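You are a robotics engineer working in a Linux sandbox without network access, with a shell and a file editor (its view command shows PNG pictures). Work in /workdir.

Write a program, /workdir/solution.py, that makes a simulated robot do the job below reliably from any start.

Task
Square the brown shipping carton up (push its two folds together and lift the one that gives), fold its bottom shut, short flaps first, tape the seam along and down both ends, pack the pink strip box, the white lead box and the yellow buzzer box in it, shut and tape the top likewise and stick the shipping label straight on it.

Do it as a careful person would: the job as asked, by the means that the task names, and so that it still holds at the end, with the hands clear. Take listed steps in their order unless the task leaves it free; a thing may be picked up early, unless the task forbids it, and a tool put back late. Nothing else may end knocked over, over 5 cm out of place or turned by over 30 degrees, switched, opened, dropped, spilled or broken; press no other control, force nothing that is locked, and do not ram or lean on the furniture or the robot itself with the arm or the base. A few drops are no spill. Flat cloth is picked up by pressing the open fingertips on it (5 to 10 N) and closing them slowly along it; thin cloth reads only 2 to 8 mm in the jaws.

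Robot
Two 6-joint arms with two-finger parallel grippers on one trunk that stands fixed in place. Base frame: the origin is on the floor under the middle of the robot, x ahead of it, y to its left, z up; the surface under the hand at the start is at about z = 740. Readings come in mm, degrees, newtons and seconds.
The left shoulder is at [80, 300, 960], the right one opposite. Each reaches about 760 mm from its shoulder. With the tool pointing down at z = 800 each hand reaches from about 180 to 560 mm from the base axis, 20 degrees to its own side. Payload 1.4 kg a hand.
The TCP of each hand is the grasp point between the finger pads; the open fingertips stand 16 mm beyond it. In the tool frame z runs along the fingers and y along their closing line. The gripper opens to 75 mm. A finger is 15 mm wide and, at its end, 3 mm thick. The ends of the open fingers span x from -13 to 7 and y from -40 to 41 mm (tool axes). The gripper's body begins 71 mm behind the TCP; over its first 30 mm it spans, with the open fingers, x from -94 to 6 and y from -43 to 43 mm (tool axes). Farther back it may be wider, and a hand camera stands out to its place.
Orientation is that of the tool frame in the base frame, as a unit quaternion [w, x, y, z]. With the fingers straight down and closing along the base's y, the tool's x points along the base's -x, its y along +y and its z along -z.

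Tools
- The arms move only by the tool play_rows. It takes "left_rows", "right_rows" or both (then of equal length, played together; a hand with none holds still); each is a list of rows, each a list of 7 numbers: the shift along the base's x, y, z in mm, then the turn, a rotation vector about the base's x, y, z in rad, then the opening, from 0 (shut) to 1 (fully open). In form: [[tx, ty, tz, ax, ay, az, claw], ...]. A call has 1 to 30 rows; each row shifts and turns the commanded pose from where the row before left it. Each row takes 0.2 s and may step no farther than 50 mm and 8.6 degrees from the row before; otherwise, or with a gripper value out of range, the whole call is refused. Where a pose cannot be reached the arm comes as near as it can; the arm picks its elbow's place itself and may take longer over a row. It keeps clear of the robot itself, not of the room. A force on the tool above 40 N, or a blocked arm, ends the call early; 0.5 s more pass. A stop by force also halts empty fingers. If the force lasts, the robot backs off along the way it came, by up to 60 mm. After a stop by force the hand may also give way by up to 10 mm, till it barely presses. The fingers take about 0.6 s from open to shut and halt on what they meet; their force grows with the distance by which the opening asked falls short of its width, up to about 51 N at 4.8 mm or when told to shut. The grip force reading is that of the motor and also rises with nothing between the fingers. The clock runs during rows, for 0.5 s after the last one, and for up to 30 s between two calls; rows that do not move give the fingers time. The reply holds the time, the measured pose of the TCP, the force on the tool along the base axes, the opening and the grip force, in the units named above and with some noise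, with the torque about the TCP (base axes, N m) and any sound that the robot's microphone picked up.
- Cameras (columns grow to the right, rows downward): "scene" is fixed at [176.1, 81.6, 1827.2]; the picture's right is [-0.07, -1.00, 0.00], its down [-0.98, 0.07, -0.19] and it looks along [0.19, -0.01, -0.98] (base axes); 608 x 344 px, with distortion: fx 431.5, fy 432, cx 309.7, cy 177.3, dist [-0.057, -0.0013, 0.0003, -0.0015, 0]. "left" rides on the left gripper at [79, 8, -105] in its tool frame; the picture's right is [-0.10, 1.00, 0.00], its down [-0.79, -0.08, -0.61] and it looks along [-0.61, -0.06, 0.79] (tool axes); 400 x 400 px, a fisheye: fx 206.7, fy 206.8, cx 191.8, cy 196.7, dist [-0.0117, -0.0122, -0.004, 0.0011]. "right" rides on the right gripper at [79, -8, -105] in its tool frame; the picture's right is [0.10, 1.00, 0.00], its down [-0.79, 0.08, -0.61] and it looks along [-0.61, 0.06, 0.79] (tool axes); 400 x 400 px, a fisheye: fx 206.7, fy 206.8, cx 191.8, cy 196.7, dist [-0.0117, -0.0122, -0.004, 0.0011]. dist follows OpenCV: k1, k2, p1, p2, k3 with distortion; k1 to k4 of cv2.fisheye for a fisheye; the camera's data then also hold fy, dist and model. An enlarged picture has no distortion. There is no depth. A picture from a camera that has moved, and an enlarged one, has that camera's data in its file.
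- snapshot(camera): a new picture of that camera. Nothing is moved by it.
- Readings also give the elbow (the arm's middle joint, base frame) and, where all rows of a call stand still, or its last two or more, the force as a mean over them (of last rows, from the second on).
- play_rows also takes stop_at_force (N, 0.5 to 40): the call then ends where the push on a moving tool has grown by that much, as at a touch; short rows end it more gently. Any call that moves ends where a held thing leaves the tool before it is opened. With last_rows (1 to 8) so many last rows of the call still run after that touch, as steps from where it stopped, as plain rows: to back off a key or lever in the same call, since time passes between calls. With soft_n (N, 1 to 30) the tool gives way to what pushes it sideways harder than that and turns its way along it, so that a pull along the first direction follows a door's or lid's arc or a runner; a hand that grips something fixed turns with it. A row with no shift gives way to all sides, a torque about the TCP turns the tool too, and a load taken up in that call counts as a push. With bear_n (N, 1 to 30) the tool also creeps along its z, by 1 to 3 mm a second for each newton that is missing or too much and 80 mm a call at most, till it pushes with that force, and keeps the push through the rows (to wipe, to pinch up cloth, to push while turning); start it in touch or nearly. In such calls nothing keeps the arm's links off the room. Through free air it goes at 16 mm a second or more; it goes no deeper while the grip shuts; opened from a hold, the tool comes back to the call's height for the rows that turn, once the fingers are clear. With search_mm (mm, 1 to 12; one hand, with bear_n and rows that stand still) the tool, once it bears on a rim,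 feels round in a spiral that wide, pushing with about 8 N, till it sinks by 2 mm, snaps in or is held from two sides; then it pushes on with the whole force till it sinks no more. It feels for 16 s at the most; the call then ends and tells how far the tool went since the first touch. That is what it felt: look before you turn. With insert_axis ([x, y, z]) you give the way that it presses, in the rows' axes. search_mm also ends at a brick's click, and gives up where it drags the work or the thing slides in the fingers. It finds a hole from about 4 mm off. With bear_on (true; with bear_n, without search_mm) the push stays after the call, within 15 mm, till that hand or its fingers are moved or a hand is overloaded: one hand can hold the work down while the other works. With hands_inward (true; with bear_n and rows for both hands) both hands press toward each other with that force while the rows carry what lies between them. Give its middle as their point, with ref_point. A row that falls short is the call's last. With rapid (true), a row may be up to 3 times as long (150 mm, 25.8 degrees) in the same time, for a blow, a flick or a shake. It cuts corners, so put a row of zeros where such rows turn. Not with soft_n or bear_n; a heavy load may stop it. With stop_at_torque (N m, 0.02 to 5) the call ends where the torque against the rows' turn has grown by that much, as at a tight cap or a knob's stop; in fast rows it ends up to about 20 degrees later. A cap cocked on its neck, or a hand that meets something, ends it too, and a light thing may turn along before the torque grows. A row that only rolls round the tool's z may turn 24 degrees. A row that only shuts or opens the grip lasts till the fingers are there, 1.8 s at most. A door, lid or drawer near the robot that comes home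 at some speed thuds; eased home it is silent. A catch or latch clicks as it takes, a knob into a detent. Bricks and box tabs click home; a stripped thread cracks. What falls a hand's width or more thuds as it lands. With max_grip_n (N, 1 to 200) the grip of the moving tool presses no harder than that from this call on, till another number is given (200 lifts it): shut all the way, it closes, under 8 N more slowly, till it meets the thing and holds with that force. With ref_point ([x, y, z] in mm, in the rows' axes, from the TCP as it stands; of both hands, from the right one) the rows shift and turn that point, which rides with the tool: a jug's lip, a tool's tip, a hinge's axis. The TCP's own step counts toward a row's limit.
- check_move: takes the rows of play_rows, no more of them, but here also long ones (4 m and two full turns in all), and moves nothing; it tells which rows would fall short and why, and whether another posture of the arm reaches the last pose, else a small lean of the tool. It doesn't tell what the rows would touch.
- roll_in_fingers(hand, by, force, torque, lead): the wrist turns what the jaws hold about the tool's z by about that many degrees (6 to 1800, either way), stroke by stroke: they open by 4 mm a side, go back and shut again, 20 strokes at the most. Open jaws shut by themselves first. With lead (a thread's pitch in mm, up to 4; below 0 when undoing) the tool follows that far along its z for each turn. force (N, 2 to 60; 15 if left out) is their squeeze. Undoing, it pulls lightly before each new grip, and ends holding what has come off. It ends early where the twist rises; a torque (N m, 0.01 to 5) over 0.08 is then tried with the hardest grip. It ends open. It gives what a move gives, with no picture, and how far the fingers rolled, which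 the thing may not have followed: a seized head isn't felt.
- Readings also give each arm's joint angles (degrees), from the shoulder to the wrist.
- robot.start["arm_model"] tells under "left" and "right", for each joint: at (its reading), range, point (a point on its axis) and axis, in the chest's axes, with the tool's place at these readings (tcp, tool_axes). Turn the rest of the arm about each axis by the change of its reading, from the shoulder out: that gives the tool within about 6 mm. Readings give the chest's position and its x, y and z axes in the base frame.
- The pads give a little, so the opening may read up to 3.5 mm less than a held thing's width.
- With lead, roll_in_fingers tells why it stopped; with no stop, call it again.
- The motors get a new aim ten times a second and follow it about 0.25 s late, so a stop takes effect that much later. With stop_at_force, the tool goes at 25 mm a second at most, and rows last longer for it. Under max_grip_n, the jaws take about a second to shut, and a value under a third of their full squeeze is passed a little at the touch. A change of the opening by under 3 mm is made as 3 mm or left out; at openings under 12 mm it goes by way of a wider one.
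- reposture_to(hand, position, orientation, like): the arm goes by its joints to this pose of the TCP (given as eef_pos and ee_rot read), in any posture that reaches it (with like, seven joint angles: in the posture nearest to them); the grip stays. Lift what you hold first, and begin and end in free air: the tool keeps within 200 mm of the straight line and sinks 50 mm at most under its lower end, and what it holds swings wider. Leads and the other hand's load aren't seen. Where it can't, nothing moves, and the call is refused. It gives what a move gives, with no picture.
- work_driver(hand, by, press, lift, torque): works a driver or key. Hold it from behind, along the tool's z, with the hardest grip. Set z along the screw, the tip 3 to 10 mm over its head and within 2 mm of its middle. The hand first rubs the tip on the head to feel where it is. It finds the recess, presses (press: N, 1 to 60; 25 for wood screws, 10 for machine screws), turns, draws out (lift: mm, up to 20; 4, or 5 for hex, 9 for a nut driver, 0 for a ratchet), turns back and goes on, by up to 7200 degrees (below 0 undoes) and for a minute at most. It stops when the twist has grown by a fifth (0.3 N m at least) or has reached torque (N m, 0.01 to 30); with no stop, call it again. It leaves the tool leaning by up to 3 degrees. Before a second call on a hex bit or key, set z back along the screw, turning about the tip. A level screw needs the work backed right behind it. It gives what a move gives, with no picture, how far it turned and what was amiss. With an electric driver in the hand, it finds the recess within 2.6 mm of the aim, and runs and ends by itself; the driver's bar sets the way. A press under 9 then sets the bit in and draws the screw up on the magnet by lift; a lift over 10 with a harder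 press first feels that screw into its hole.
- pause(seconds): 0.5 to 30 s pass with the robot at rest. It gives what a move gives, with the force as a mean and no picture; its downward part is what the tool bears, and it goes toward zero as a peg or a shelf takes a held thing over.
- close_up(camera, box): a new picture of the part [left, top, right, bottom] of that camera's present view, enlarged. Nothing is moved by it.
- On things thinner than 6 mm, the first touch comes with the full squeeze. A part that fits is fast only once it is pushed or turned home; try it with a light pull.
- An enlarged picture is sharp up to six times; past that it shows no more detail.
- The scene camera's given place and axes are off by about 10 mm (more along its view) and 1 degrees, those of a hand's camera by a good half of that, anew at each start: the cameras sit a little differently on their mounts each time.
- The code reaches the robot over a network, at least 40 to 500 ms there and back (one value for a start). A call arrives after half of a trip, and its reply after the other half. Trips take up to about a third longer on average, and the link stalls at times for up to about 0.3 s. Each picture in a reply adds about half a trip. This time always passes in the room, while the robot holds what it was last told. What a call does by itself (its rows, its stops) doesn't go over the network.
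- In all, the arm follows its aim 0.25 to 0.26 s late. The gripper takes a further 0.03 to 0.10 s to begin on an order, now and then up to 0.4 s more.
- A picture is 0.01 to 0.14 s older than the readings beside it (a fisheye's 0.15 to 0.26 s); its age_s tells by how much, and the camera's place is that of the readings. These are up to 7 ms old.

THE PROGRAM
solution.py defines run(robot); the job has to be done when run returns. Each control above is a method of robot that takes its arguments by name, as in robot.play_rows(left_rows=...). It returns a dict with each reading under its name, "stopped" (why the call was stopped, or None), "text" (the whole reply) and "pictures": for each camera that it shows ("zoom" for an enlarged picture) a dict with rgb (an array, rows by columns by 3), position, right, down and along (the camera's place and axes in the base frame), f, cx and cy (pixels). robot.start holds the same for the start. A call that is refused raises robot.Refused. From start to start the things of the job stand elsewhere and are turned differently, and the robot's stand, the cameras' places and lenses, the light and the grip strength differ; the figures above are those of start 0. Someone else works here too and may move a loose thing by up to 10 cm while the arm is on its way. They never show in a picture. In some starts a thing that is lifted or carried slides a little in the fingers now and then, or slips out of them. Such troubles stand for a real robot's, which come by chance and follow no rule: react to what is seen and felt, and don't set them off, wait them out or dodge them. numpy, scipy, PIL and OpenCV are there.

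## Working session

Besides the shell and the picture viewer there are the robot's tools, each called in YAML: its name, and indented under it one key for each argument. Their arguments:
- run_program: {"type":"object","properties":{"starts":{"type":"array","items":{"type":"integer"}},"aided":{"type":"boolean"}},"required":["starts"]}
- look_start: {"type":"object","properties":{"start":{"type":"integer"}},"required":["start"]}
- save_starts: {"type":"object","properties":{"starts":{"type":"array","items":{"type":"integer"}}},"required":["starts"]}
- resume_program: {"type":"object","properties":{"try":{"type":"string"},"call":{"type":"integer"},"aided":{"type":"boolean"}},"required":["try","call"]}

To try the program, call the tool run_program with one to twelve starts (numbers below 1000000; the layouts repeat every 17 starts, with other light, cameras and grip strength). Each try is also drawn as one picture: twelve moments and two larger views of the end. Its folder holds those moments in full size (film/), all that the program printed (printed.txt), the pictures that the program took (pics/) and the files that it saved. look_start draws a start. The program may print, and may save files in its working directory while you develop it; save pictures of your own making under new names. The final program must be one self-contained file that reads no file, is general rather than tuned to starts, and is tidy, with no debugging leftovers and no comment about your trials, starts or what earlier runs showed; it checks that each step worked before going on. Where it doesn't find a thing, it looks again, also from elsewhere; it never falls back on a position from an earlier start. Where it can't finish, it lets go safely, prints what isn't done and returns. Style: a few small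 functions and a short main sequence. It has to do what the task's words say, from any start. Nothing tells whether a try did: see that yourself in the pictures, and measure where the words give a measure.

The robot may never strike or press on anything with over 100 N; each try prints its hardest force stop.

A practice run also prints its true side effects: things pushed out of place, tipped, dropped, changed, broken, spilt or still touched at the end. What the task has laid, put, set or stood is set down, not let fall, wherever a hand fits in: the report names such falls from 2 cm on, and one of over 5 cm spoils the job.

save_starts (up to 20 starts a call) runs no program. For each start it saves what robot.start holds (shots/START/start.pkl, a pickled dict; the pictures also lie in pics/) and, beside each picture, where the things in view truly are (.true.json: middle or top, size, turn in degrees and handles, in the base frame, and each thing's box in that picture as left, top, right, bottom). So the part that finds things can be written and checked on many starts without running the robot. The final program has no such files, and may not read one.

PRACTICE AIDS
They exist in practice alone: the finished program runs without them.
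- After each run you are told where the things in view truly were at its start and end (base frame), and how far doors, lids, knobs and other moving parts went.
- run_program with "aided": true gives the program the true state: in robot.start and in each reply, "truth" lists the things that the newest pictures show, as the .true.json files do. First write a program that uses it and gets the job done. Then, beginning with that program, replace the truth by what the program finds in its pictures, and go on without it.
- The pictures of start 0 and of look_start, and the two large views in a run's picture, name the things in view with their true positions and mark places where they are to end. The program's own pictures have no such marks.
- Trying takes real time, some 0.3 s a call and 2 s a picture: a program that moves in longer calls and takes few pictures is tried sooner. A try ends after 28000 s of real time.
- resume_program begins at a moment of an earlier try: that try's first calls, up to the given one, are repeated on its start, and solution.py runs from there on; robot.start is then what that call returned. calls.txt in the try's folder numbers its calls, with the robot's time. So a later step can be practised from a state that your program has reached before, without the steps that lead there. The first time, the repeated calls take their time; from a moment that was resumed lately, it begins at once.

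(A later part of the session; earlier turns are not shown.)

```bash
cd /workdir; cat fin/world.py fin/handle.py
```

```text
from hands import *
from cal import *
from track import *

PARK = (12, -18, 105, 65, 0, 0)
LOOKS = [(15, 12, 163, -62, -64, -85), (-61, 25, 145, -74, 38, -85), (-25, 58, 31, 69, -22, -107), (-64, 22, 72, 76, 36, -89),
         (-36, 17, 99, 49, -1, -27), (-14, 16, 100, 39, 0, 0), (-61, 54, 58, 75, 41, -16), (-28, 43, 38, 76, 8, 88),
         (-58, 26, 69, 77, 10, 103), (-64, -2, 160, -52, 44, 72), (5, 15, 158, -73, -58, 92), (21, -15, 135, 29, -60, 107),
         (9, -1, 120, 46, 1, 17)]
UNKNOWN_ROOM = {'things': (pose((0, 0, TABLE)), (2000, 2000, 78)), 'wall': (pose((0, 990, 1000)), (2000, 500, 1000)),
                'leaflet': (pose((510, 0, TABLE), turn(Y, 30)) @ pose((200, 0, 150)), (200, 420, 170))}
BULK = {'flat': ((0, 0, 0), FLAT), 'gun': ((0, 0, 0), vec(307, 125, 58)), 'label': ((13, 0, -38), vec(142, 118, 78)),
        **{name: ((0, 0, 0), size) for name, size in BOXES.items()}}
NONE = np.zeros(3)
FAIR_FIT = 0.06


def go_to_posture(rig, hand, q=PARK):
    side = SIDE[hand]
    rig.travel(hand, chain(hand, vec(*q) * (side, 1, 1, 1, side, side))[0], 1, speed=220, spin=40)


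def close_up(rig, point, radius):
    """The scene camera's enlarged picture of a place, in a list that is empty if it does not see the place."""
    middle, size = rig.scene.project(point), vec(*rig.scene.rgb.shape[1::-1])
    half = size / size[1] * radius * scale_at(rig.scene, point)
    low, high = (middle - half).clip(0, size), (middle + half).clip(0, size)
    return [rig.look('scene', np.r_[low, high])] if (high - low > half).all() else []


def glance(rig, point, radius=190):
    """Pictures of a place from all the cameras that face it."""
    views = close_up(rig, point, radius)
    for hand, arm in rig.arms.items():
        sight = apply(inv(arm.at()), point) - (79, 0, -105)
        if unit(sight) @ (-0.61, 0, 0.79) > 0.5 and np.linalg.norm(sight) < 560:
            views.append(rig.look(hand))
    return views


def look_round(rig, hands, postures=LOOKS):
    views = []
    for hand in hands:
        for q in postures:
            go_to_posture(rig, hand, q)
            views.append(rig.look(hand))
        go_to_posture(rig, hand)
    return views


def remember(rig, name, T):
    shift, size = BULK[name]
    rig.things[name], rig.blocks[name] = T, (T @ pose(shift), size / 2)
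    return T


def free_hands(rig):
    return [hand for hand, arm in rig.arms.items() if not arm.held and not arm.push.any() and (arm.claw > 0 or arm.width < 1)]


def bring_camera(rig, hand, point, facing=Z):
    """Bring a hand's camera to where it sees a place that faces this way."""
    def viewpoint(way):
        sight = slanted(*way[:2])
        R = axes(sight, x=turn(sight, way[2]) @ -Z) @ turn(Y, 18)
        return pose(point - way[3] * sight - R @ (79, 0, -105), R)
    ways = itertools.product(range(-180, 180, 20), (15, 35, 50, 62), (0, -40, 40, -80, 80), (230, 280, 340))
    way, value = choose(ways, lambda w: 25 * (1 + slanted(*w[:2]) @ facing) + 0.02 * w[3], lambda w: ease(rig, hand, [viewpoint(w)], solid(rig), 75))
    log('camera', hand, way, '%.0f %.2f' % (value, -slanted(*way[:2]) @ facing))  #D
    if value > 0:
        rig.travel(hand, viewpoint(way), 1)


def searches(rig, near, radius):
    """Pictures for finding a thing, ever more thoroughly, each with the pose round which to search."""
    if near is not None:
        yield glance(rig, near[:3, 3], radius), near
        for hand in sorted(free_hands(rig), key=lambda hand: -SIDE[hand] * near[1, 3])[:1]:
            bring_camera(rig, hand, near[:3, 3])
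            yield glance(rig, near[:3, 3], radius + 110), near
    views = look_round(rig, free_hands(rig), LOOKS[2:9]) + [rig.look('scene')]
    yield views, near
    yield views, None


def locate(rig, name):
    """Look at a thing again; if it is not where it was, look for it from elsewhere."""
    for views, near in searches(rig, rig.things.get(name), 200 if name in ('flat', 'gun') else 130):
        T = FINDERS[name](rig, views, near)
        noted(rig, name, views, T)  #D
        if T is not None:
            return remember(rig, name, T)
    raise Failed('cannot find the ' + name)


def survey(rig):
    """Look round with all cameras, calibrate the robot by what they see, and find the room and the things."""
    rig.blocks = dict(UNKNOWN_ROOM)
    for hand in SIDE:
        go_to_posture(rig, hand)
    rig.scene = rig.look('scene')
    views = [rig.scene]
    for place in ((740, 100, 880), (740, -100, 880), (390, 30, 745), (560, -380, 800), (450, 300, 770)):
        views += close_up(rig, vec(*place), 150)
    views += look_round(rig, SIDE)
    marks = calibrate(rig, [view for view in views if view.camera == 'scene' or np.abs(view.arms[view.camera].strain()).max() < 1.5])
    for arm in rig.arms.values():
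        arm.aim = arm.at()
    rig.edge, rig.wall = find_table(views)
    rig.blocks = {'wall': (pose((0, rig.wall + 500, 1000)), (2000, 500, 1000)), 'leaflet': find_leaflet(marks)}
    for name, find in FINDERS.items():
        T = find(rig, views, None)
        if T is not None:
            remember(rig, name, T)
    align(rig, views, dict(rig.things))  #D
    for name in FINDERS.keys() - rig.things.keys():
        locate(rig, name)
    rig.last_seen = flat_carton(rig.things.pop('flat'))
    note_carton(rig, rig.last_seen)
    del rig.blocks['flat']


def note_carton(rig, carton):
    rig.carton, rig.blocks['carton'] = carton, carton.block()
    return carton.S


def see_carton(rig, *loose, **angles):
    """Measure where the carton is, and those of its angles that may have changed."""
    guess = rig.carton.changed(**angles)
    note_carton(rig, guess)
    views = glance(rig, guess.block()[0][:3, 3])
    carton, fit = track(views, guess, loose)
    tracked(rig, views, guess, loose, carton, fit)  #D
    check(fit > FAIR_FIT, 'the carton is not as it should be')
    rig.last_seen = carton
    return note_carton(rig, carton)


def find_carton(rig):
    """Search for the carton, which may be as it was last seen, as it was meant to be, or flat."""
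    for views, near in searches(rig, rig.carton.block()[0], 260):
        flat = find_flat(rig, views, None) if near is None and rig.last_seen.lies() else None
        guesses = [rig.carton, rig.last_seen] if flat is None else [flat_carton(flat)]
        loose = [('walls',) if guess.lies() else FLAPS + ('walls',) * (guess.angles['other'] == 0) for guess in guesses]
        carton, fit = max((track(views, *way) for way in zip(guesses, loose)), key=lambda found: found[1])
        tracked(rig, views, guesses[0], loose[0], carton, fit)  #D
        if fit > 2 * FAIR_FIT:
            rig.last_seen = carton
            return note_carton(rig, carton)
    raise Failed('cannot find the carton')


def solid(rig, *skip):
    return FIXED + [block for name, block in rig.blocks.items() if name not in skip]


def ease(rig, hand, poses, blocks, width=30, held=()):
    """The least of the degrees that the joints keep from their ends and of the millimetres that the hand keeps from blocks."""
    least = np.inf
    for T in poses:
        least = min(least, rig.arms[hand].margin(T))
        if least > -5:
            spheres = balls(hand, joints_for(hand, T)[0], width, held)
            least = min(least, clearance(spheres, blocks[1:]) + 6, clearance(spheres[4:], blocks[:1]) + 6)
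    return least


def choose(options, cost, worth, enough=10):
    """The option whose worth, counted up to what is enough, most exceeds its cost; and that worth."""
    best = (-np.inf, None, None)
    for option in sorted(options, key=cost):
        if enough - cost(option) <= best[0]:
            break
        value = min(enough, worth(option))
        best = max(best, (value - cost(option), option, value), key=lambda b: b[0])
    return best[1:]


def site(rig, usual, poses, swivels=(0,), further=lambda S, blocks: np.inf):
    """The place near the usual one at which a carton stands free and the hands best take their poses; and a test for places that will do."""
    blocks = solid(rig, 'carton', *BOXES)

    def worth(S):
        rim = np.vstack([a + (np.roll(a, 1, 0) - a) * s for a in Carton(S, **usual.angles).corners() for s in (0, 0.5)])
        room = min(clearance(np.c_[rim, np.zeros(len(rim))], blocks[1:]) - 4, rim[:, 0].mean() - rig.edge - 70, further(S, blocks))
        room = room if usual.lies() else min(room, rim[:, 0].min() - rig.edge + 38)
        return room if room < -15 else min(room, *(ease(rig, hand, own, blocks) for hand, own in poses(S).items()))
    changes = itertools.product(range(-80, 61, 10), range(-80, 61, 20), swivels)
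    change, value = choose(changes, lambda c: 0.05 * np.linalg.norm(vec(*c) * (1, 1, 2)), lambda c: worth(slid(usual.S, c)))
    log('site', change, 'worth %.0f' % value)  #D
    goal = slid(usual.S, change)
    return goal, lambda S: (gap(S, goal) < vec(9, 3)).all() or (gap(S, goal) < vec(32, 9)).all() and worth(S) > value - 6


def reach(rig, poses, claw, *loose):
    """Bring the hands to their poses near the carton; they follow if it turns out to have moved."""
    for _ in range(4):
        S = rig.carton.S
        for hand, T in poses(S).items():
            rig.travel(hand, T, claw[hand] if isinstance(claw, dict) else claw)
        rig.settle(*poses(S))
        if (gap(S, see_carton(rig, *loose)) < vec(14, 7)).all():
            return rig.carton.S
    raise Failed('the carton does not stay in place')


def reach_thing(rig, hand, name, hover, claw):
    """Bring a hand to its pose near a thing and look again; gives the thing's pose, or None if it has moved."""
    T = rig.things[name]
    rig.travel(hand, T @ hover, claw)
    rig.settle(hand)
    seen = locate(rig, name)
    if name in BOXES and seen[:3, 0] @ T[:3, 0] < 0:
        seen = remember(rig, name, slid(seen, (0, 0, 180)))
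    return seen if (gap(T, seen) < vec(14, 10)).all() else None


def lift(rig, *hands, by=45 * Z):
    rig.relax(*hands)
    rig.move({hand: shifted(rig.arms[hand].aim, by) for hand in hands}, push=dict.fromkeys(hands, NONE))


def arrived(rig, hand):
    """Whether a hand that went down got to its aim, rather than onto something."""
    arm = rig.arms[hand]
    off = arm.at()[:3, 3] - arm.aim[:3, 3]
    log('    arrived', off)  #D
    return off[2] < 7 and np.hypot(*off[:2]) < 9
from world import *

GUN_BALLS = vec((-135, -17, 0, 22), (-95, -17, 0, 22), (-50, -17, 0, 25), (36, 8, 0, 58), (100, -30, 0, 30), (138, -48, 0, 28))
BOX_PLACES = {'white': ((-52, 14), 34, 10), 'yellow': ((61, 14), -26, -18), 'pink': ((0, -12), 0, -2)}
Handling = namedtuple('Handling', 'hand width claw squeeze hover height load')
HANDLING = {'gun': Handling('right', 22, 0.75, 200, 80, 30, (GUN_BALLS, 4.7, (20, -5, 0), ROLLER)),
            **{name: Handling('left', size[1] - 1, 1, 25, 60, 52, ([(x * (size[0] / 2 - 25), 0, 0, 30) for x in (-1, 0, 1)], 1.5)) for name, size in BOXES.items()}}


def grip_ease(rig, name, T, grip, *ignored):
    """How easily the hand takes a thing at T with this grip."""
    how = HANDLING[name]
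    return ease(rig, how.hand, [shifted(T @ grip, z * Z) for z in (0, how.hover)], solid(rig, name, *ignored), 75 * how.claw)


def pick(rig, name, grip):
    """Lift a thing off the table; tells whether the hand has it."""
    how = HANDLING[name]
    arm, T = rig.arms[how.hand], reach_thing(rig, how.hand, name, shifted(grip, how.hover * Z), how.claw)
    if T is None:
        return False
    for height in (30, 0):
        rig.move({how.hand: shifted(T @ grip, height * Z)}, speed=60)
        rig.settle(how.hand)
    if arrived(rig, how.hand):
        rig.grip({how.hand: 0}, max_grip_n=how.squeeze)
    status(rig, 'grip', [how.hand])  #D
    if abs(arm.width - how.width) > 5:
        rig.grip({how.hand: how.claw}, max_grip_n=200)
        lift(rig, how.hand, by=how.hover * Z)
        return False
    arm.carry(name, grip, *how.load)
    arm.least_width = how.width - 12
    del rig.blocks[name]
    lift(rig, how.hand, by=how.height * Z)
    return True


def release(rig, name):
    """Take the weight off the hand and open it just enough."""
    how = HANDLING[name]
    arm = rig.arms[how.hand]
    arm.carry(None)
    rig.move({how.hand: shifted(arm.at(), Z)})
    rig.grip({how.hand: how.claw if name == 'gun' else (how.width + 14) / 75}, max_grip_n=200)


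def put(rig, name, T):
    """Set a held thing down on the table."""
    how = HANDLING[name]
    goal = T @ rig.arms[how.hand].hold
    rig.travel(how.hand, shifted(goal, how.height * Z), speed=120)
    rig.move({how.hand: shifted(goal, 15 * Z)}, speed=70)
    rig.settle(how.hand)
    rig.move({how.hand: shifted(goal, -4 * Z)}, speed=30)
    release(rig, name)
    remember(rig, name, T)
    lift(rig, how.hand, by=how.hover * Z)
    locate(rig, name)


def let_go(rig):
    """Put back what the hands carry, open them and draw them back."""
    for hand, arm in rig.arms.items():
        if arm.load in HANDLING and arm.width < arm.least_width:
            T = arm.at() @ inv(arm.hold)
            remember(rig, arm.load, pose((*T[:2, 3], rig.things[arm.load][2, 3]), turn(Z, azimuth_of(T[:3, 0]))))
            arm.carry(None)
        arm.least_width, arm.trim = 0.0, np.zeros(6)
    for hand, arm in sorted(rig.arms.items(), key=lambda item: item[1].load is not None):
        with suppress(Failed):
            rig.move({hand: arm.at()}, push={hand: NONE})
            if arm.load is None:
                rig.grip({hand: max(arm.claw, 0.25)}, max_grip_n=200)
            lift(rig, hand, by=40 * Z - 50 * arm.aim[:3, 2])
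        with suppress(Failed):
            if arm.load in HANDLING:
                put(rig, arm.load, rig.things[arm.load])
            if arm.load is None:
                arm.carry(None)
                go_to_posture(rig, hand)


def packing_grip(rig, name, B):
    """The grip on a box at B with which it goes into the carton, and how easily the hand takes it."""
    grips = [pose(R=turn(Z, a)) @ box_grip(BOXES[name], *BOX_PLACES[name][1:]) for a in (0, 180)]
    return max(((grip, grip_ease(rig, name, B, grip)) for grip in grips), key=lambda g: g[1])


def out_of_the_way(name, B):
    corners = apply(B, CUBE * BOXES[name] / 2)
    return corners[:, 1].min() > 280 or corners[:, 0].min() > 570 and corners[:, 1].min() > 100


def parking(rig, name):
    """A grip on a box and a free place on the left, out of the carton's way, from which the box can be packed."""
    size, B = BOXES[name], rig.things[name]
    others = [rig.blocks[other] for other in (*BOXES, 'carton') if other != name and other in rig.blocks]

    def grip_for(flip, off, tilt, side):
        grip = box_grip(size, off, tilt)
        return pose(R=turn(Z, flip)) @ about(grip[:3, 3], X, side) @ grip

    def spot_worth(spot):
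        P = pose((*spot[:2], B[2, 3]), turn(Z, spot[2]))
        rim = apply(P, block(size))
        if not out_of_the_way(name, P) or rim[:, 0].min() < rig.edge + 10 or clearance(np.c_[rim, np.full(len(rim), 22)], others) < 0:
            return -99
        return min(packing_grip(rig, name, P)[1], grip_ease(rig, name, P, grip))
    grips = itertools.product((0, 180), (0, -20, 20), range(-60, 41, 10), (0, -12, 12))
    way, value = choose(grips, lambda g: 0.04 * abs(g[1]) + 0.06 * abs(g[2]) + 0.3 * abs(g[3]), lambda g: grip_ease(rig, name, B, grip_for(*g)))
    log('parking', name, way, '%.0f' % value)  #D
    if value > 0:
        grip = grip_for(*way)
        spots = itertools.product(range(240, 641, 20), range(310, 511, 15), range(0, 360, 20))
        spot, room = choose(spots, lambda s: 0.01 * np.hypot(s[0] - B[0, 3], s[1] - 400) + 0.5 * abs(np.sin(np.radians(s[2]))), spot_worth)
        log('     to', spot, '%.0f' % room)  #D
        if room > 0:
            return grip, pose((*spot[:2], B[2, 3]), turn(Z, spot[2]))


def drag_box(rig, name):
    """Press on a box that the jaws cannot get round and draw it toward the open table."""
    size, B = BOXES[name], rig.things[name]
    by = 75 * unit(vec(430, 300, B[2, 3]) - B[:3, 3])

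    def press(way):
        return aimed(apply(B, (size / 2 - (14, 12, 0)) * (*way[:2], 1)), *way[2:])
    ways = itertools.product((0, -1, 1), (0, -1, 1), range(0, 360, 45), (10, 30, 50), (0, -60, 60))
    way, value = choose(ways, lambda w: abs(w[0]) + abs(w[1]) + 0.05 * w[3], lambda w: ease(rig, 'left', [shifted(press(w), b) for b in (45 * Z, 8 * Z, by + 8 * Z)], solid(rig, name), 0))
    log('drag', name, way, '%.0f' % value)  #D
    check(value > -4, 'the %s box is out of reach' % name)
    rig.travel('left', shifted(press(way), 45 * Z), 0)
    rig.move({'left': shifted(press(way), 10 * Z)})
    rig.settle('left')
    rig.move({'left': press(way)}, push={'left': -4 * Z}, speed=15)
    rig.firm({'left': [shifted(press(way), s * by) for s in (0.3, 0.6, 1)]}, {'left': 2 * unit(by) - 4 * Z}, {'left': Z}, speed=50)
    lift(rig, 'left', by=70 * Z)
    remember(rig, name, shifted(B, by))
    for other in BOXES.keys() & rig.things.keys():
        locate(rig, other)


def clear_site(rig):
    """Move the boxes that are in the carton's way, or that cannot be packed from where they are."""
    for _ in range(12):
        awkward = [name for name, B in rig.things.items() if name in BOXES and (not out_of_the_way(name, B) or packing_grip(rig, name, B)[1] < 3)]
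        if not awkward:
            return
        plans = ((name, parking(rig, name)) for name in sorted(awkward, key=lambda name: -rig.things[name][1, 3]))
        name, plan = next(((name, plan) for name, plan in plans if plan), (awkward[0], None))
        if plan is None:
            drag_box(rig, name)
        elif pick(rig, name, plan[0]):
            put(rig, name, plan[1])
    raise Failed('the boxes could not be moved aside')


def gun_bulk(G):
    return np.c_[apply(G, GUN_BALLS[:, :3]), GUN_BALLS[:, 3]]


def turning_grip(rig, *places):
    """The grip by which the gun is best moved between these places."""
    grips = {tilt: tool((-58, -17, -6), slanted(0, tilt), x=-X, point=NONE) for tilt in range(25, 51, 5)}
    return grips[choose(grips, lambda tilt: 0.1 * tilt, lambda tilt: min(rig.arms['right'].margin(shifted(G @ grips[tilt], z * Z)) for G in places for z in (0, 80)))[0]]


def shift_gun(rig, goal, grip):
    """Set the gun, which lies on its side, down elsewhere."""
    if pick(rig, 'gun', grip):
        G = rig.things['gun']
        rig.gun_home = G if rig.gun_home is None else rig.gun_home
        rig.move({'right': [shifted(blend(G, goal, s) @ grip, 30 * Z) for s in (0.25, 0.5, 0.75, 1)]})
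        put(rig, 'gun', goal)


def gun_stand(rig, turning):
    """A place near the gun from which the hand can take it the way that taping needs; None if its present place will do."""
    home, blocks = rig.things['gun'], solid(rig, 'gun', 'carton')

    def worth(change, grips=(turning, GRIP_TO_TAPE)):
        G = slid(home, change)
        parts = gun_bulk(G)
        fits = min(-315 - (parts[:, 1] + parts[:, 3]).max(), parts[3, 0] - rig.edge - 70, parts[2, 0] - rig.edge, parts[:, 1].min() - rig.wall + 1270) + 10
        fits = min(fits, clearance(parts, blocks[1:]) - 5, *(clearance(gun_bulk(blend(home, G, s)), blocks[1:]) - min(5, clearance(gun_bulk(home), blocks[1:])) + 10 for s in (0.2, 0.4, 0.7)))
        return fits if fits < 0 else min(fits, *(grip_ease(rig, 'gun', G, grip, 'carton') for grip in grips))
    here = worth((0, 0, 0), [GRIP_TO_TAPE])
    if here < 1:
        change, value = choose(itertools.product(range(-220, 81, 20), range(-140, 161, 20), range(-20, 91, 10)), lambda c: 0.02 * np.linalg.norm(c), worth)
        log('gun stand', change, '%.0f -> %.0f' % (here, value))  #D
        return slid(home, change) if value > here + 8 else None


def take_gun(rig):
    """Pick the gun up the way that taping needs, after turning it on the table if need be."""
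    for _ in range(7):
        turning = turning_grip(rig, rig.things['gun'])
        stand = gun_stand(rig, turning)
        if stand is not None:
            shift_gun(rig, stand, turning)
        elif pick(rig, 'gun', GRIP_TO_TAPE):
            rig.gun_home = rig.things['gun'] if rig.gun_home is None else rig.gun_home
            return
    raise Failed('the tape gun could not be picked up')


def put_gun_back(rig):
    for _ in range(5):
        if rig.gun_home is None or (gap(rig.things['gun'], rig.gun_home) < vec(20, 10)).all():
            return
        shift_gun(rig, rig.gun_home, turning_grip(rig, rig.gun_home, rig.things['gun']))
    raise Failed('the tape gun is not back in its place')
```

```bash
cd /workdir; cat fin/job.py fin/carton.py
```

```text
from fold import *

TAPE_RUN = {'up': [(126, -52, 25), (126, -34, 25), (126, -16, 25)],
            'over': [(132, -4, 25), (132, 22, 24), (112, 26, 23), (96, 24, 22), (94, 20, 22)],
            'first half': [(92, 14, 22), (65, 14, 21), (35, 14, 20), (5, 14, 18)],
            'second half': [(-25, 14, 6), (-60, 14, -10), (-92, 14, -25)],
            'edge': [(-104, 14, -30)],
            'round': [(-120, 22, -38), (-138, 16, -48), (-138, -16, -55), (-134, -22, -55)],
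            'down': [(-126, -22, -55), (-126, -40, -55), (-126, -56, -55)],
            'cut': [(-132, -58, -28)],
            'away': [(-160, -72, -25)]}
TIPPING = [(0, 882), (15, 898), (30, 903), (45, 898), (60, 880), (72, 855), (80, 835), (82, 819)]
LABEL_ASIDE = -29


def taping_poses(S):
    run = [TAPE_RUN[part][-1] for part in ('second half', 'down', 'away')] + [TAPE_RUN['round'][2], (140, -52, 25)]
    return {'right': [gun_at(S, *step) @ GRIP_TO_TAPE for step in run],
            'left': [end_tool(S, 'left', (80, 0, 3), 34), side_tool(S, (10, 100, 25)), side_tool(S, (40, 50, 25))]}


def gun_room(S, blocks):
    """How far the running gun and its hand keep from the room, the robot and the arm that holds the carton."""
    start, end = gun_at(S, 150, -52, 25), [gun_at(S, *step) for step in TAPE_RUN['edge'] + TAPE_RUN['round'] + TAPE_RUN['down'][2:]]
    guns, holder = np.vstack([gun_bulk(G) for G in end]), whole_arm('left', side_tool(S, (40, 50, 0)), 0)
    fingers = np.vstack([balls('right', joints_for('right', G @ GRIP_TO_TAPE)[0], 22)[:12] for G in end])
    return min(clearance(gun_bulk(start), blocks[1:]), clearance(guns, blocks[1:], holder) + 12, clearance(fingers, [], holder) - 38)


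def run_gun(rig, S, part, pressing=NONE, speed=35):
    """Run the roller along a part of the seam with a force given in the carton's axes; gives S shifted to where the roller felt it."""
    arm, force = rig.arms['right'], S[:3, :3] @ pressing
    way = units(force)
    for step in TAPE_RUN[part]:
        rig.firm({'right': [gun_at(S, *step) @ arm.hold]}, {'right': force}, {'right': way}, speed=speed, spin=14 if part == 'cut' else 25)
        S = shifted(S, way * np.clip(0.7 * way @ (apply(arm.at(), arm.point) - apply(arm.aim, arm.point)), -2, 4))
    gunlog(rig, S, part)  #D
    return S


def hold_shut(rig):
    """Hold the long flaps down with the left hand and bring the gun before the carton's right end."""
    S = reach(rig, lambda S: {'left': end_tool(S, 'left', (80, 0, 68), 34)}, 1, 'near', 'far')
    rig.move({'left': end_tool(S, 'left', (80, 0, 20), 34)}, push={'left': -6 * Z}, speed=40)
    rig.move({'left': end_tool(S, 'left', (80, 0, 3), 34)}, {'left': 40 / 75}, {'left': -14 * Z}, speed=30)
    note_carton(rig, rig.carton.changed(near=90, far=90))
    S = reach(rig, lambda S: {'right': gun_at(S, 160, -30, 25) @ rig.arms['right'].hold}, None, 'near', 'far')
    check(min(rig.carton.angles['near'], rig.carton.angles['far']) > 72, 'the long flaps are not held shut')
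    return S


def lay_tape(rig, S):
    """Tape up the right end, along the seam and down the left end, and cut; the left hand makes way and holds the carton."""
    left = rig.arms['left']
    gunlog(rig, S, 'ready')  #D
    rig.move({'right': gun_at(S, 140, -52, 25) @ rig.arms['right'].hold})
    rig.settle('right')
    run_gun(rig, S, 'up', -5 * X, 25)
    run_gun(rig, S, 'over')
    felt = run_gun(rig, S, 'first half', -6 * Z)
    rig.move({'left': [shifted(left.aim, 25 * Z), shifted(left.aim, 35 * Z + 70 * S[:3, 1]), side_tool(S, (-50, 135, 25))]}, {'left': 0}, {'left': NONE})
    felt = run_gun(rig, felt, 'second half', -6 * Z)
    rig.move({'left': [side_tool(S, (10, 100, 25)), side_tool(S, (40, 50, 25))]})
    rig.move({'left': side_tool(S, (40, 50, 0))}, push={'left': -12 * Z}, speed=40)
    run_gun(rig, felt, 'edge', -6 * Z)
    run_gun(rig, felt, 'round')
    felt = run_gun(rig, felt, 'down', 5 * X, 25)
    run_gun(rig, felt, 'cut', 3 * X)
    rig.relax('right')
    run_gun(rig, felt, 'away', speed=30)
    rig.relax('right')
    rig.move({'left': [side_tool(S, (40, 55, 30)), side_tool(S, (-30, 130, 30))]}, push={'left': NONE})


def look_at_seam(rig):
    """Pictures of the seam and of both its ends."""
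    S = rig.carton.S
    for hand in SIDE:
        bring_camera(rig, hand, apply(S, (-SIDE[hand] * 114, 0, -10)), S[:3, :3] @ unit((-SIDE[hand], 0, 0.6)))
    views = glance(rig, S[:3, 3])
    keep('seam', views, S=S, angles=rig.carton.angles)  #D
    return views


def tape_seam(rig):
    """Tape the seam that is uppermost, along it and down both ends."""
    usual = Carton(seam_frame(390, -80, rig.carton.S[2, 3], 45), **rig.carton.angles)
    slide_carton(rig, *site(rig, usual, taping_poses, (0, -4, 4, -8, 8, -12, 12), gun_room))
    go_to_posture(rig, 'left')
    take_gun(rig)
    lift(rig, 'right', by=90 * Z)
    lay_tape(rig, hold_shut(rig))
    go_to_posture(rig, 'left')
    lift(rig, 'right', by=150 * Z)
    rig.travel('right', shifted(rig.things['gun'] @ rig.arms['right'].hold, 70 * Z))
    put(rig, 'gun', rig.things['gun'])
    see_carton(rig)
    views = look_at_seam(rig)
    S = see_carton(rig, 'near', 'far')
    check(min(rig.carton.angles['near'], rig.carton.angles['far']) > 70, 'the tape does not hold the seam')
    note_carton(rig, rig.carton.changed(near=90, far=90))
    log('    bare', bare_lengths(views, S))  #D
    check(max(bare_lengths(views, S)) < 14, 'the tape does not cover the seam and both its ends')


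def tipping_poses(S):
    frames = [pose((*S[:2, 3], z), S[:3, :3] @ turn(X, -angle)) for angle, z in TIPPING[::2] + TIPPING[-1:]]
    return {hand: [clamp_tool(frames[0], hand, 30)] + [clamp_tool(K, hand) for K in frames] + [clamp_tool(frames[-1], hand, 25)] for hand in SIDE}


def tip_over(rig):
    """Tip the carton on its side between both hands."""
    goal, will_do = site(rig, Carton(seam_frame(415, 0, BOTTOM_UP), **rig.carton.angles), tipping_poses)
    slide_carton(rig, goal, will_do)

    def clamps(K, out=0):
        return {hand: clamp_tool(K, hand, out) for hand in SIDE}
    K = reach(rig, lambda S: clamps(shifted(S, -51.5 * Z), 30), 0.73) @ pose(-51.5 * Z)
    rig.move(clamps(K, 12))
    rig.settle(*SIDE)
    rig.move(clamps(K), push={hand: SIDE[hand] * 10 * K[:3, 0] for hand in SIDE}, speed=30)
    note_carton(rig, Carton(pose((*goal[:2, 3], TABLE + 79), goal[:3, :3] @ turn(X, -90)) @ pose(50.5 * Z), **rig.carton.angles).turned_over())
    way = [pose((*G[:2, 3], z), G[:3, :3] @ turn(X, -angle)) for angle, z in TIPPING for G in [blend(K, goal, angle / 82)]]
    rig.move({hand: [clamps(G)[hand] for G in way] for hand in SIDE}, speed=60)
    status(rig, 'tipped')  #D
    rig.move({hand: [clamps(way[-1], 12)[hand], shifted(clamps(way[-1], 25)[hand], 20 * Z)] for hand in SIDE}, push=dict.fromkeys(SIDE, NONE), speed=60)
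    see_carton(rig)
    lift(rig, *SIDE, by=70 * Z)
    go_to_posture(rig, 'right')


def packing_tool(S, name, height=0):
    """The hand with a box at this height over its place in the carton; it leans, as it is wider than the box."""
    (along, lean), off, tilt = BOX_PLACES[name]
    aside = np.sign(lean) * np.interp(height, (48, 130), (16, 6))
    T = S @ pose((along, aside, BOXES[name][2] / 2 - 92 + height), turn(Z, 180)) @ box_grip(BOXES[name], off, tilt)
    T = about(T[:3, 3], S[:3, 1], np.interp(height, (85, 130, 180), (tilt, min(tilt, 0), min(tilt, -6))) - tilt) @ T
    return about(T[:3, 3] + 72 * Z, S[:3, 0], lean * np.interp(height, (48, 130), (1, 0))) @ T


def packing_poses(S):
    return {'left': [short_tool(S, 'left', 0)] + [packing_tool(S, name, 180) for name in BOXES], 'right': [short_tool(S, 'right', 0)]}


def packing_site(rig):
    return site(rig, Carton(seam_frame(385, 45, UPRIGHT), other=90), packing_poses)


def turn_over(rig):
    """Tip the carton on its side, then stand it on its bottom by a top flap."""
    if not rig.carton.angles['other']:
        tip_over(rig)
    if rig.carton.lies():
        stand_up(rig, packing_site(rig)[0], -5)
        rig.move({'left': rig.arms['left'].aim}, {'left': 0.7}, {'left': NONE}, rest=2)
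        lift(rig, 'left', by=-55 * rig.arms['left'].aim[:3, 2])
        see_carton(rig, *FLAPS)


def lower_box(rig, name):
    """Lower the held box to the carton's floor; tells whether it got there."""
    left = rig.arms['left']
    S = reach(rig, lambda S: {'left': packing_tool(S, name, 180)}, None)
    for height in (130, 85, 48, 22, -2):
        rig.move({'left': packing_tool(S, name, height)}, speed=70 if height > 30 else 35)
        rig.settle('left', tries=2 if height > 0 else 0)
        status(rig, 'down %d' % height, ['left'])  #D
        if left.at()[2, 3] > left.aim[2, 3] + 13:
            rig.move({'left': [packing_tool(S, name, back) for back in (48, 85, 130, 180) if back > height]})
            return False
    release(rig, name)
    rig.move({'left': [packing_tool(S, name, height) for height in (35, 85, 130, 175)]})
    return True


def lies_packed(rig, name):
    """Whether the left camera sees a box at its place in the carton."""
    along, lean = BOX_PLACES[name][0]
    top = see_carton(rig) @ pose((along, 36 * np.sign(lean), BOXES[name][2] - 96))
    share = covered([rig.look('left')], {'grey': 1, 'pink': 1, 'lemon': 1}, top, BOXES[name])
    log('    packed %.2f' % share)  #D
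    return share > 0.25


def fetch_box(rig, name):
    clear_site(rig)
    return pick(rig, name, packing_grip(rig, name, rig.things[name])[0])


def pack(rig):
    """Set the three boxes down side by side in the carton."""
    for name in [name for name in BOX_PLACES if name in rig.things]:
        if (np.abs(apply(inv(rig.carton.S), rig.things[name][:3, 3])[:2]) > (110, 75)).any():
            check(any(fetch_box(rig, name) for _ in range(4)), 'the %s box could not be picked up' % name)
            check(any(lower_box(rig, name) for _ in range(3)), 'the %s box does not go into the carton' % name)
            check(lies_packed(rig, name), 'the %s box is not in the carton' % name)
            boxlog(rig)  #D
        del rig.things[name]
        rig.blocks.pop(name, None)


def label_tool(S, grip, back, height):
    return S @ pose((-back, LABEL_ASIDE, height + 2), turn(Z, 180)) @ grip


def label_pull(F, azimuth, pitch):
    """The hand before the label's free end, on it, and peeling it off the feeder."""
    grip = F @ label_grip(azimuth, pitch)
    return [F @ label_grip(azimuth, pitch, -30), grip, shifted(grip, -25 * F[:3, 0] + 20 * Z), shifted(F @ label_grip(azimuth, pitch - 8), -40 * F[:3, 0] + 120 * Z)]


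def take_label(rig):
    """Slide the carton to where it can be labelled, and pull the label off the feeder."""
    ways = itertools.product(range(-40, 41, 10), (30, 22, 38, 46))
    way, value = choose(ways, lambda w: 0.1 * abs(w[0]) + 0.2 * abs(w[1] - 30), lambda w: ease(rig, 'right', label_pull(rig.things['label'], *w), solid(rig, 'label'), 40))
    log('label grip', way, value)  #D
    grip = label_grip(0.82 * way[0], way[1] + 2)
    usual = Carton(seam_frame(400, 20, UPRIGHT, 0), **rig.carton.angles)
    slide_carton(rig, *site(rig, usual, lambda S: {'right': [label_tool(S, grip, 23, 110), label_tool(S, grip, 0, 6), label_tool(S, grip, -50, 22)]}, range(-30, 31, 10)))
    go_to_posture(rig, 'left')
    F = reach_thing(rig, 'right', 'label', label_grip(*way, -30), 40 / 75)
    check(F is not None, 'the label feeder has moved')
    rig.move({'right': F @ label_grip(*way)}, speed=40)
    rig.settle('right')
    rig.grip({'right': 0})
    rig.move({'right': label_pull(F, *way)[2:]}, speed=50)
    labellog(rig, 'up')  #D
    check(covered([rig.look('right')], {'white': 1}, F, LABEL) < 0.25, 'the label has stayed on its feeder')
    del rig.things['label']
    rig.arms['right'].carry('label', grip, [(*apply(grip, (-3, 0, z)), 42) for z in (40, 90)])


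def dab(rig, S, along, across=0):
    """Press the left fingertips on a spot of the label."""
    def spot(height):
        return aimed(apply(S, (along, LABEL_ASIDE + across, height + 5)), -68, 48)
    rig.travel('left', spot(22), 0)
    rig.move({'left': spot(0)}, push={'left': -7 * Z}, speed=30)
    status(rig, 'dab', ['left'])  #D


def lay_label(rig):
    """Lay the label on the top, along the seam; the left hand tacks it while the right one lets go."""
    right = rig.arms['right']
    grip = right.hold
    S = reach(rig, lambda S: {'right': label_tool(S, grip, 23, 112)}, None)
    labellog(rig, 'over')  #D
    for back, height in ((23, 85), (15, 60), (5, 35), (0, 15), (0, 6)):
        rig.move({'right': label_tool(S, grip, back, height)}, speed=40)
        rig.settle('right')
    dab(rig, S, -40)
    rig.move({'right': label_tool(S, grip, 0, 11)}, {'right': 14 / 75})
    rig.move({'right': shifted(label_tool(S, grip, 0, 22), -47 * unit(right.aim[:3, 2] * (1, 1, 0)))}, speed=30)
    right.carry(None)
    go_to_posture(rig, 'right')
    lift(rig, 'left', by=22 * Z)


def stick_label(rig):
    """Stick the label on, press it down all over and see that it sits straight."""
    if 'label' in rig.things:
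        take_label(rig)
    if rig.arms['right'].load:
        lay_label(rig)
    for spot in ((0, 0), (42, 0), (42, 22), (0, 22), (-42, 22), (-42, -22), (0, -22), (42, -22)):
        dab(rig, rig.carton.S, *spot)
        lift(rig, 'left', by=22 * Z)
    labellog(rig, 'end')  #D
    label = label_on(look_at_seam(rig), see_carton(rig))
    log('    label at', label is not None and (label[:2, 3], azimuth_of(label[:3, 0])))  #D
    check(label is not None and abs(label[1, 0]) < np.sin(np.radians(9)), 'the label does not sit straight on the top')


def withdraw(rig):
    for hand in SIDE:
        go_to_posture(rig, hand)


def attempt(rig, step, tries=4):
    """Do a step; after a mishap let go, look again and take the step up from where things stand."""
    for k in range(tries):
        try:
            if k and rig.carton is not None:
                find_carton(rig)
                for name in list(rig.things):
                    locate(rig, name)
            return step(rig)
        except (Failed, rig.robot.Refused) as mishap:
            log('MISHAP', mishap, 'call', DEV['n'])  #D
            let_go(rig)
            if k == tries - 1:
                raise Failed(mishap)


STEPS = [(survey, 'finding the things'), (erect, 'squaring the carton up'),
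         (fold_bottom_short_flaps, "folding the bottom's short flaps"), (fold_long_flaps, "folding the bottom's long flaps"),
         (tape_seam, 'taping the bottom'), (turn_over, 'turning the carton over'), (pack, 'packing the boxes'),
         (fold_top_short_flaps, "folding the top's short flaps"), (fold_long_flaps, "folding the top's long flaps"),
         (tape_seam, 'taping the top'), (put_gun_back, 'putting the tape gun back'), (stick_label, 'sticking the label on'),
         (withdraw, 'drawing the hands back')]


def run(robot):
    rig = Rig(robot)
    for k, (step, _) in enumerate(STEPS):
        try:
            attempt(rig, step)
        except Failed as mishap:
            print('Stopped, as %s. Not done: %s.' % (mishap, ', '.join(aim for _, aim in STEPS[k:])))
            return
from things import *

FLAPS = ('near', 'far', 'left', 'right')
FLAT_OPENING = pose((-2, -50.5, 0), turn(X, 90))


class Carton:
    """The carton as seen from the opening S that is being worked on: the angle of its walls, of each flap, and of the flaps at the other end."""

    def __init__(self, S, **angles):
        self.S, self.angles = S, {'walls': 90.0, 'other': 0.0, **dict.fromkeys(FLAPS, 0.0), **angles}

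    def lies(self):
        return abs(self.S[2, 2]) < 0.5

    def slant(self):
        """From the middle of the opening to the middle of the far wall."""
        return turn(Z, self.angles['walls']) @ (75, 0, 0) + 2 * Y

    def changed(self, x=0, y=0, yaw=0, **angles):
        """The carton slid on the table and with other angles; the near wall stays in place as the walls turn."""
        new = Carton(self.S, **{**self.angles, **angles})
        new.S = slid(self.S, (x, y, yaw)) @ pose(new.slant() - self.slant())
        return new

    def panels(self):
        """Walls and flaps, each as its middle and two half edges."""
        across = turn(Z, self.angles['walls']) @ X
        outward = np.cross(across, Z)
        sides = [(-self.slant(), 110 * X, -Y, 0), (self.slant(), 110 * X, Y, 0), (-110 * X - 2 * outward, 73 * across, -outward, 4), (110 * X + 2 * outward, 73 * across, outward, 4)]
        panels = []
        for name, (middle, half, out, sunk) in zip(FLAPS, sides):
            panels.append((middle - 50.5 * Z, half * 1.02, (50.5 - sunk) * Z))
            for angle, end in ((self.angles[name], 1), (self.angles['other'], -1)):
                flap = 38.5 * (np.cos(np.radians(angle)) * end * Z - np.sin(np.radians(angle)) * out)
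                panels.append((middle + (end * (50.5 - sunk) - 50.5) * Z + flap, half, flap))
        panels = np.array(panels) @ self.S[:3, :3].T
        panels[:, 0] += self.S[:3, 3]
        return panels

    def corners(self):
        panels = self.panels()
        return panels[:, :1] + vec((1, 1), (1, -1), (-1, -1), (-1, 1)) @ panels[:, 1:]

    def block(self):
        points = apply(inv(self.S), self.corners().reshape(-1, 3))
        return self.S @ pose((points.max(0) + points.min(0)) / 2), np.ptp(points, axis=0) / 2 + 2

    def turned_over(self):
        """The same carton, shut at this end, as seen from its other opening."""
        return Carton(self.S @ pose((0, 0, -101), turn(X, 180)), walls=180 - self.angles['walls'], other=90.0)


def flat_carton(middle):
    """The flat carton whose outline has this middle."""
    return Carton(pose((*middle[:2, 3], TABLE + 6.6), middle[:3, :3]) @ FLAT_OPENING, walls=2)


def flat_middle(carton):
    """The middle of a lying carton's outline once it is pressed flat."""
    return carton.changed(walls=2).S @ inv(FLAT_OPENING)


def under(carton):
    """The frame on the table under the middle of a lying carton's lower wall."""
    return carton.S @ pose(-carton.slant() - (0, 2, 50.5), turn(X, -90))


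def far_wall_frame(carton):
    """The opening as it will be when the walls are square and the far wall has stayed in place."""
    return carton.S @ pose(carton.slant() - 77 * Y)


def by_far_wall(S, **angles):
    """The carton whose far wall stands as that of a square carton at S does."""
    return Carton(S @ pose(77 * Y - Carton(S, **angles).slant()), **angles)
```

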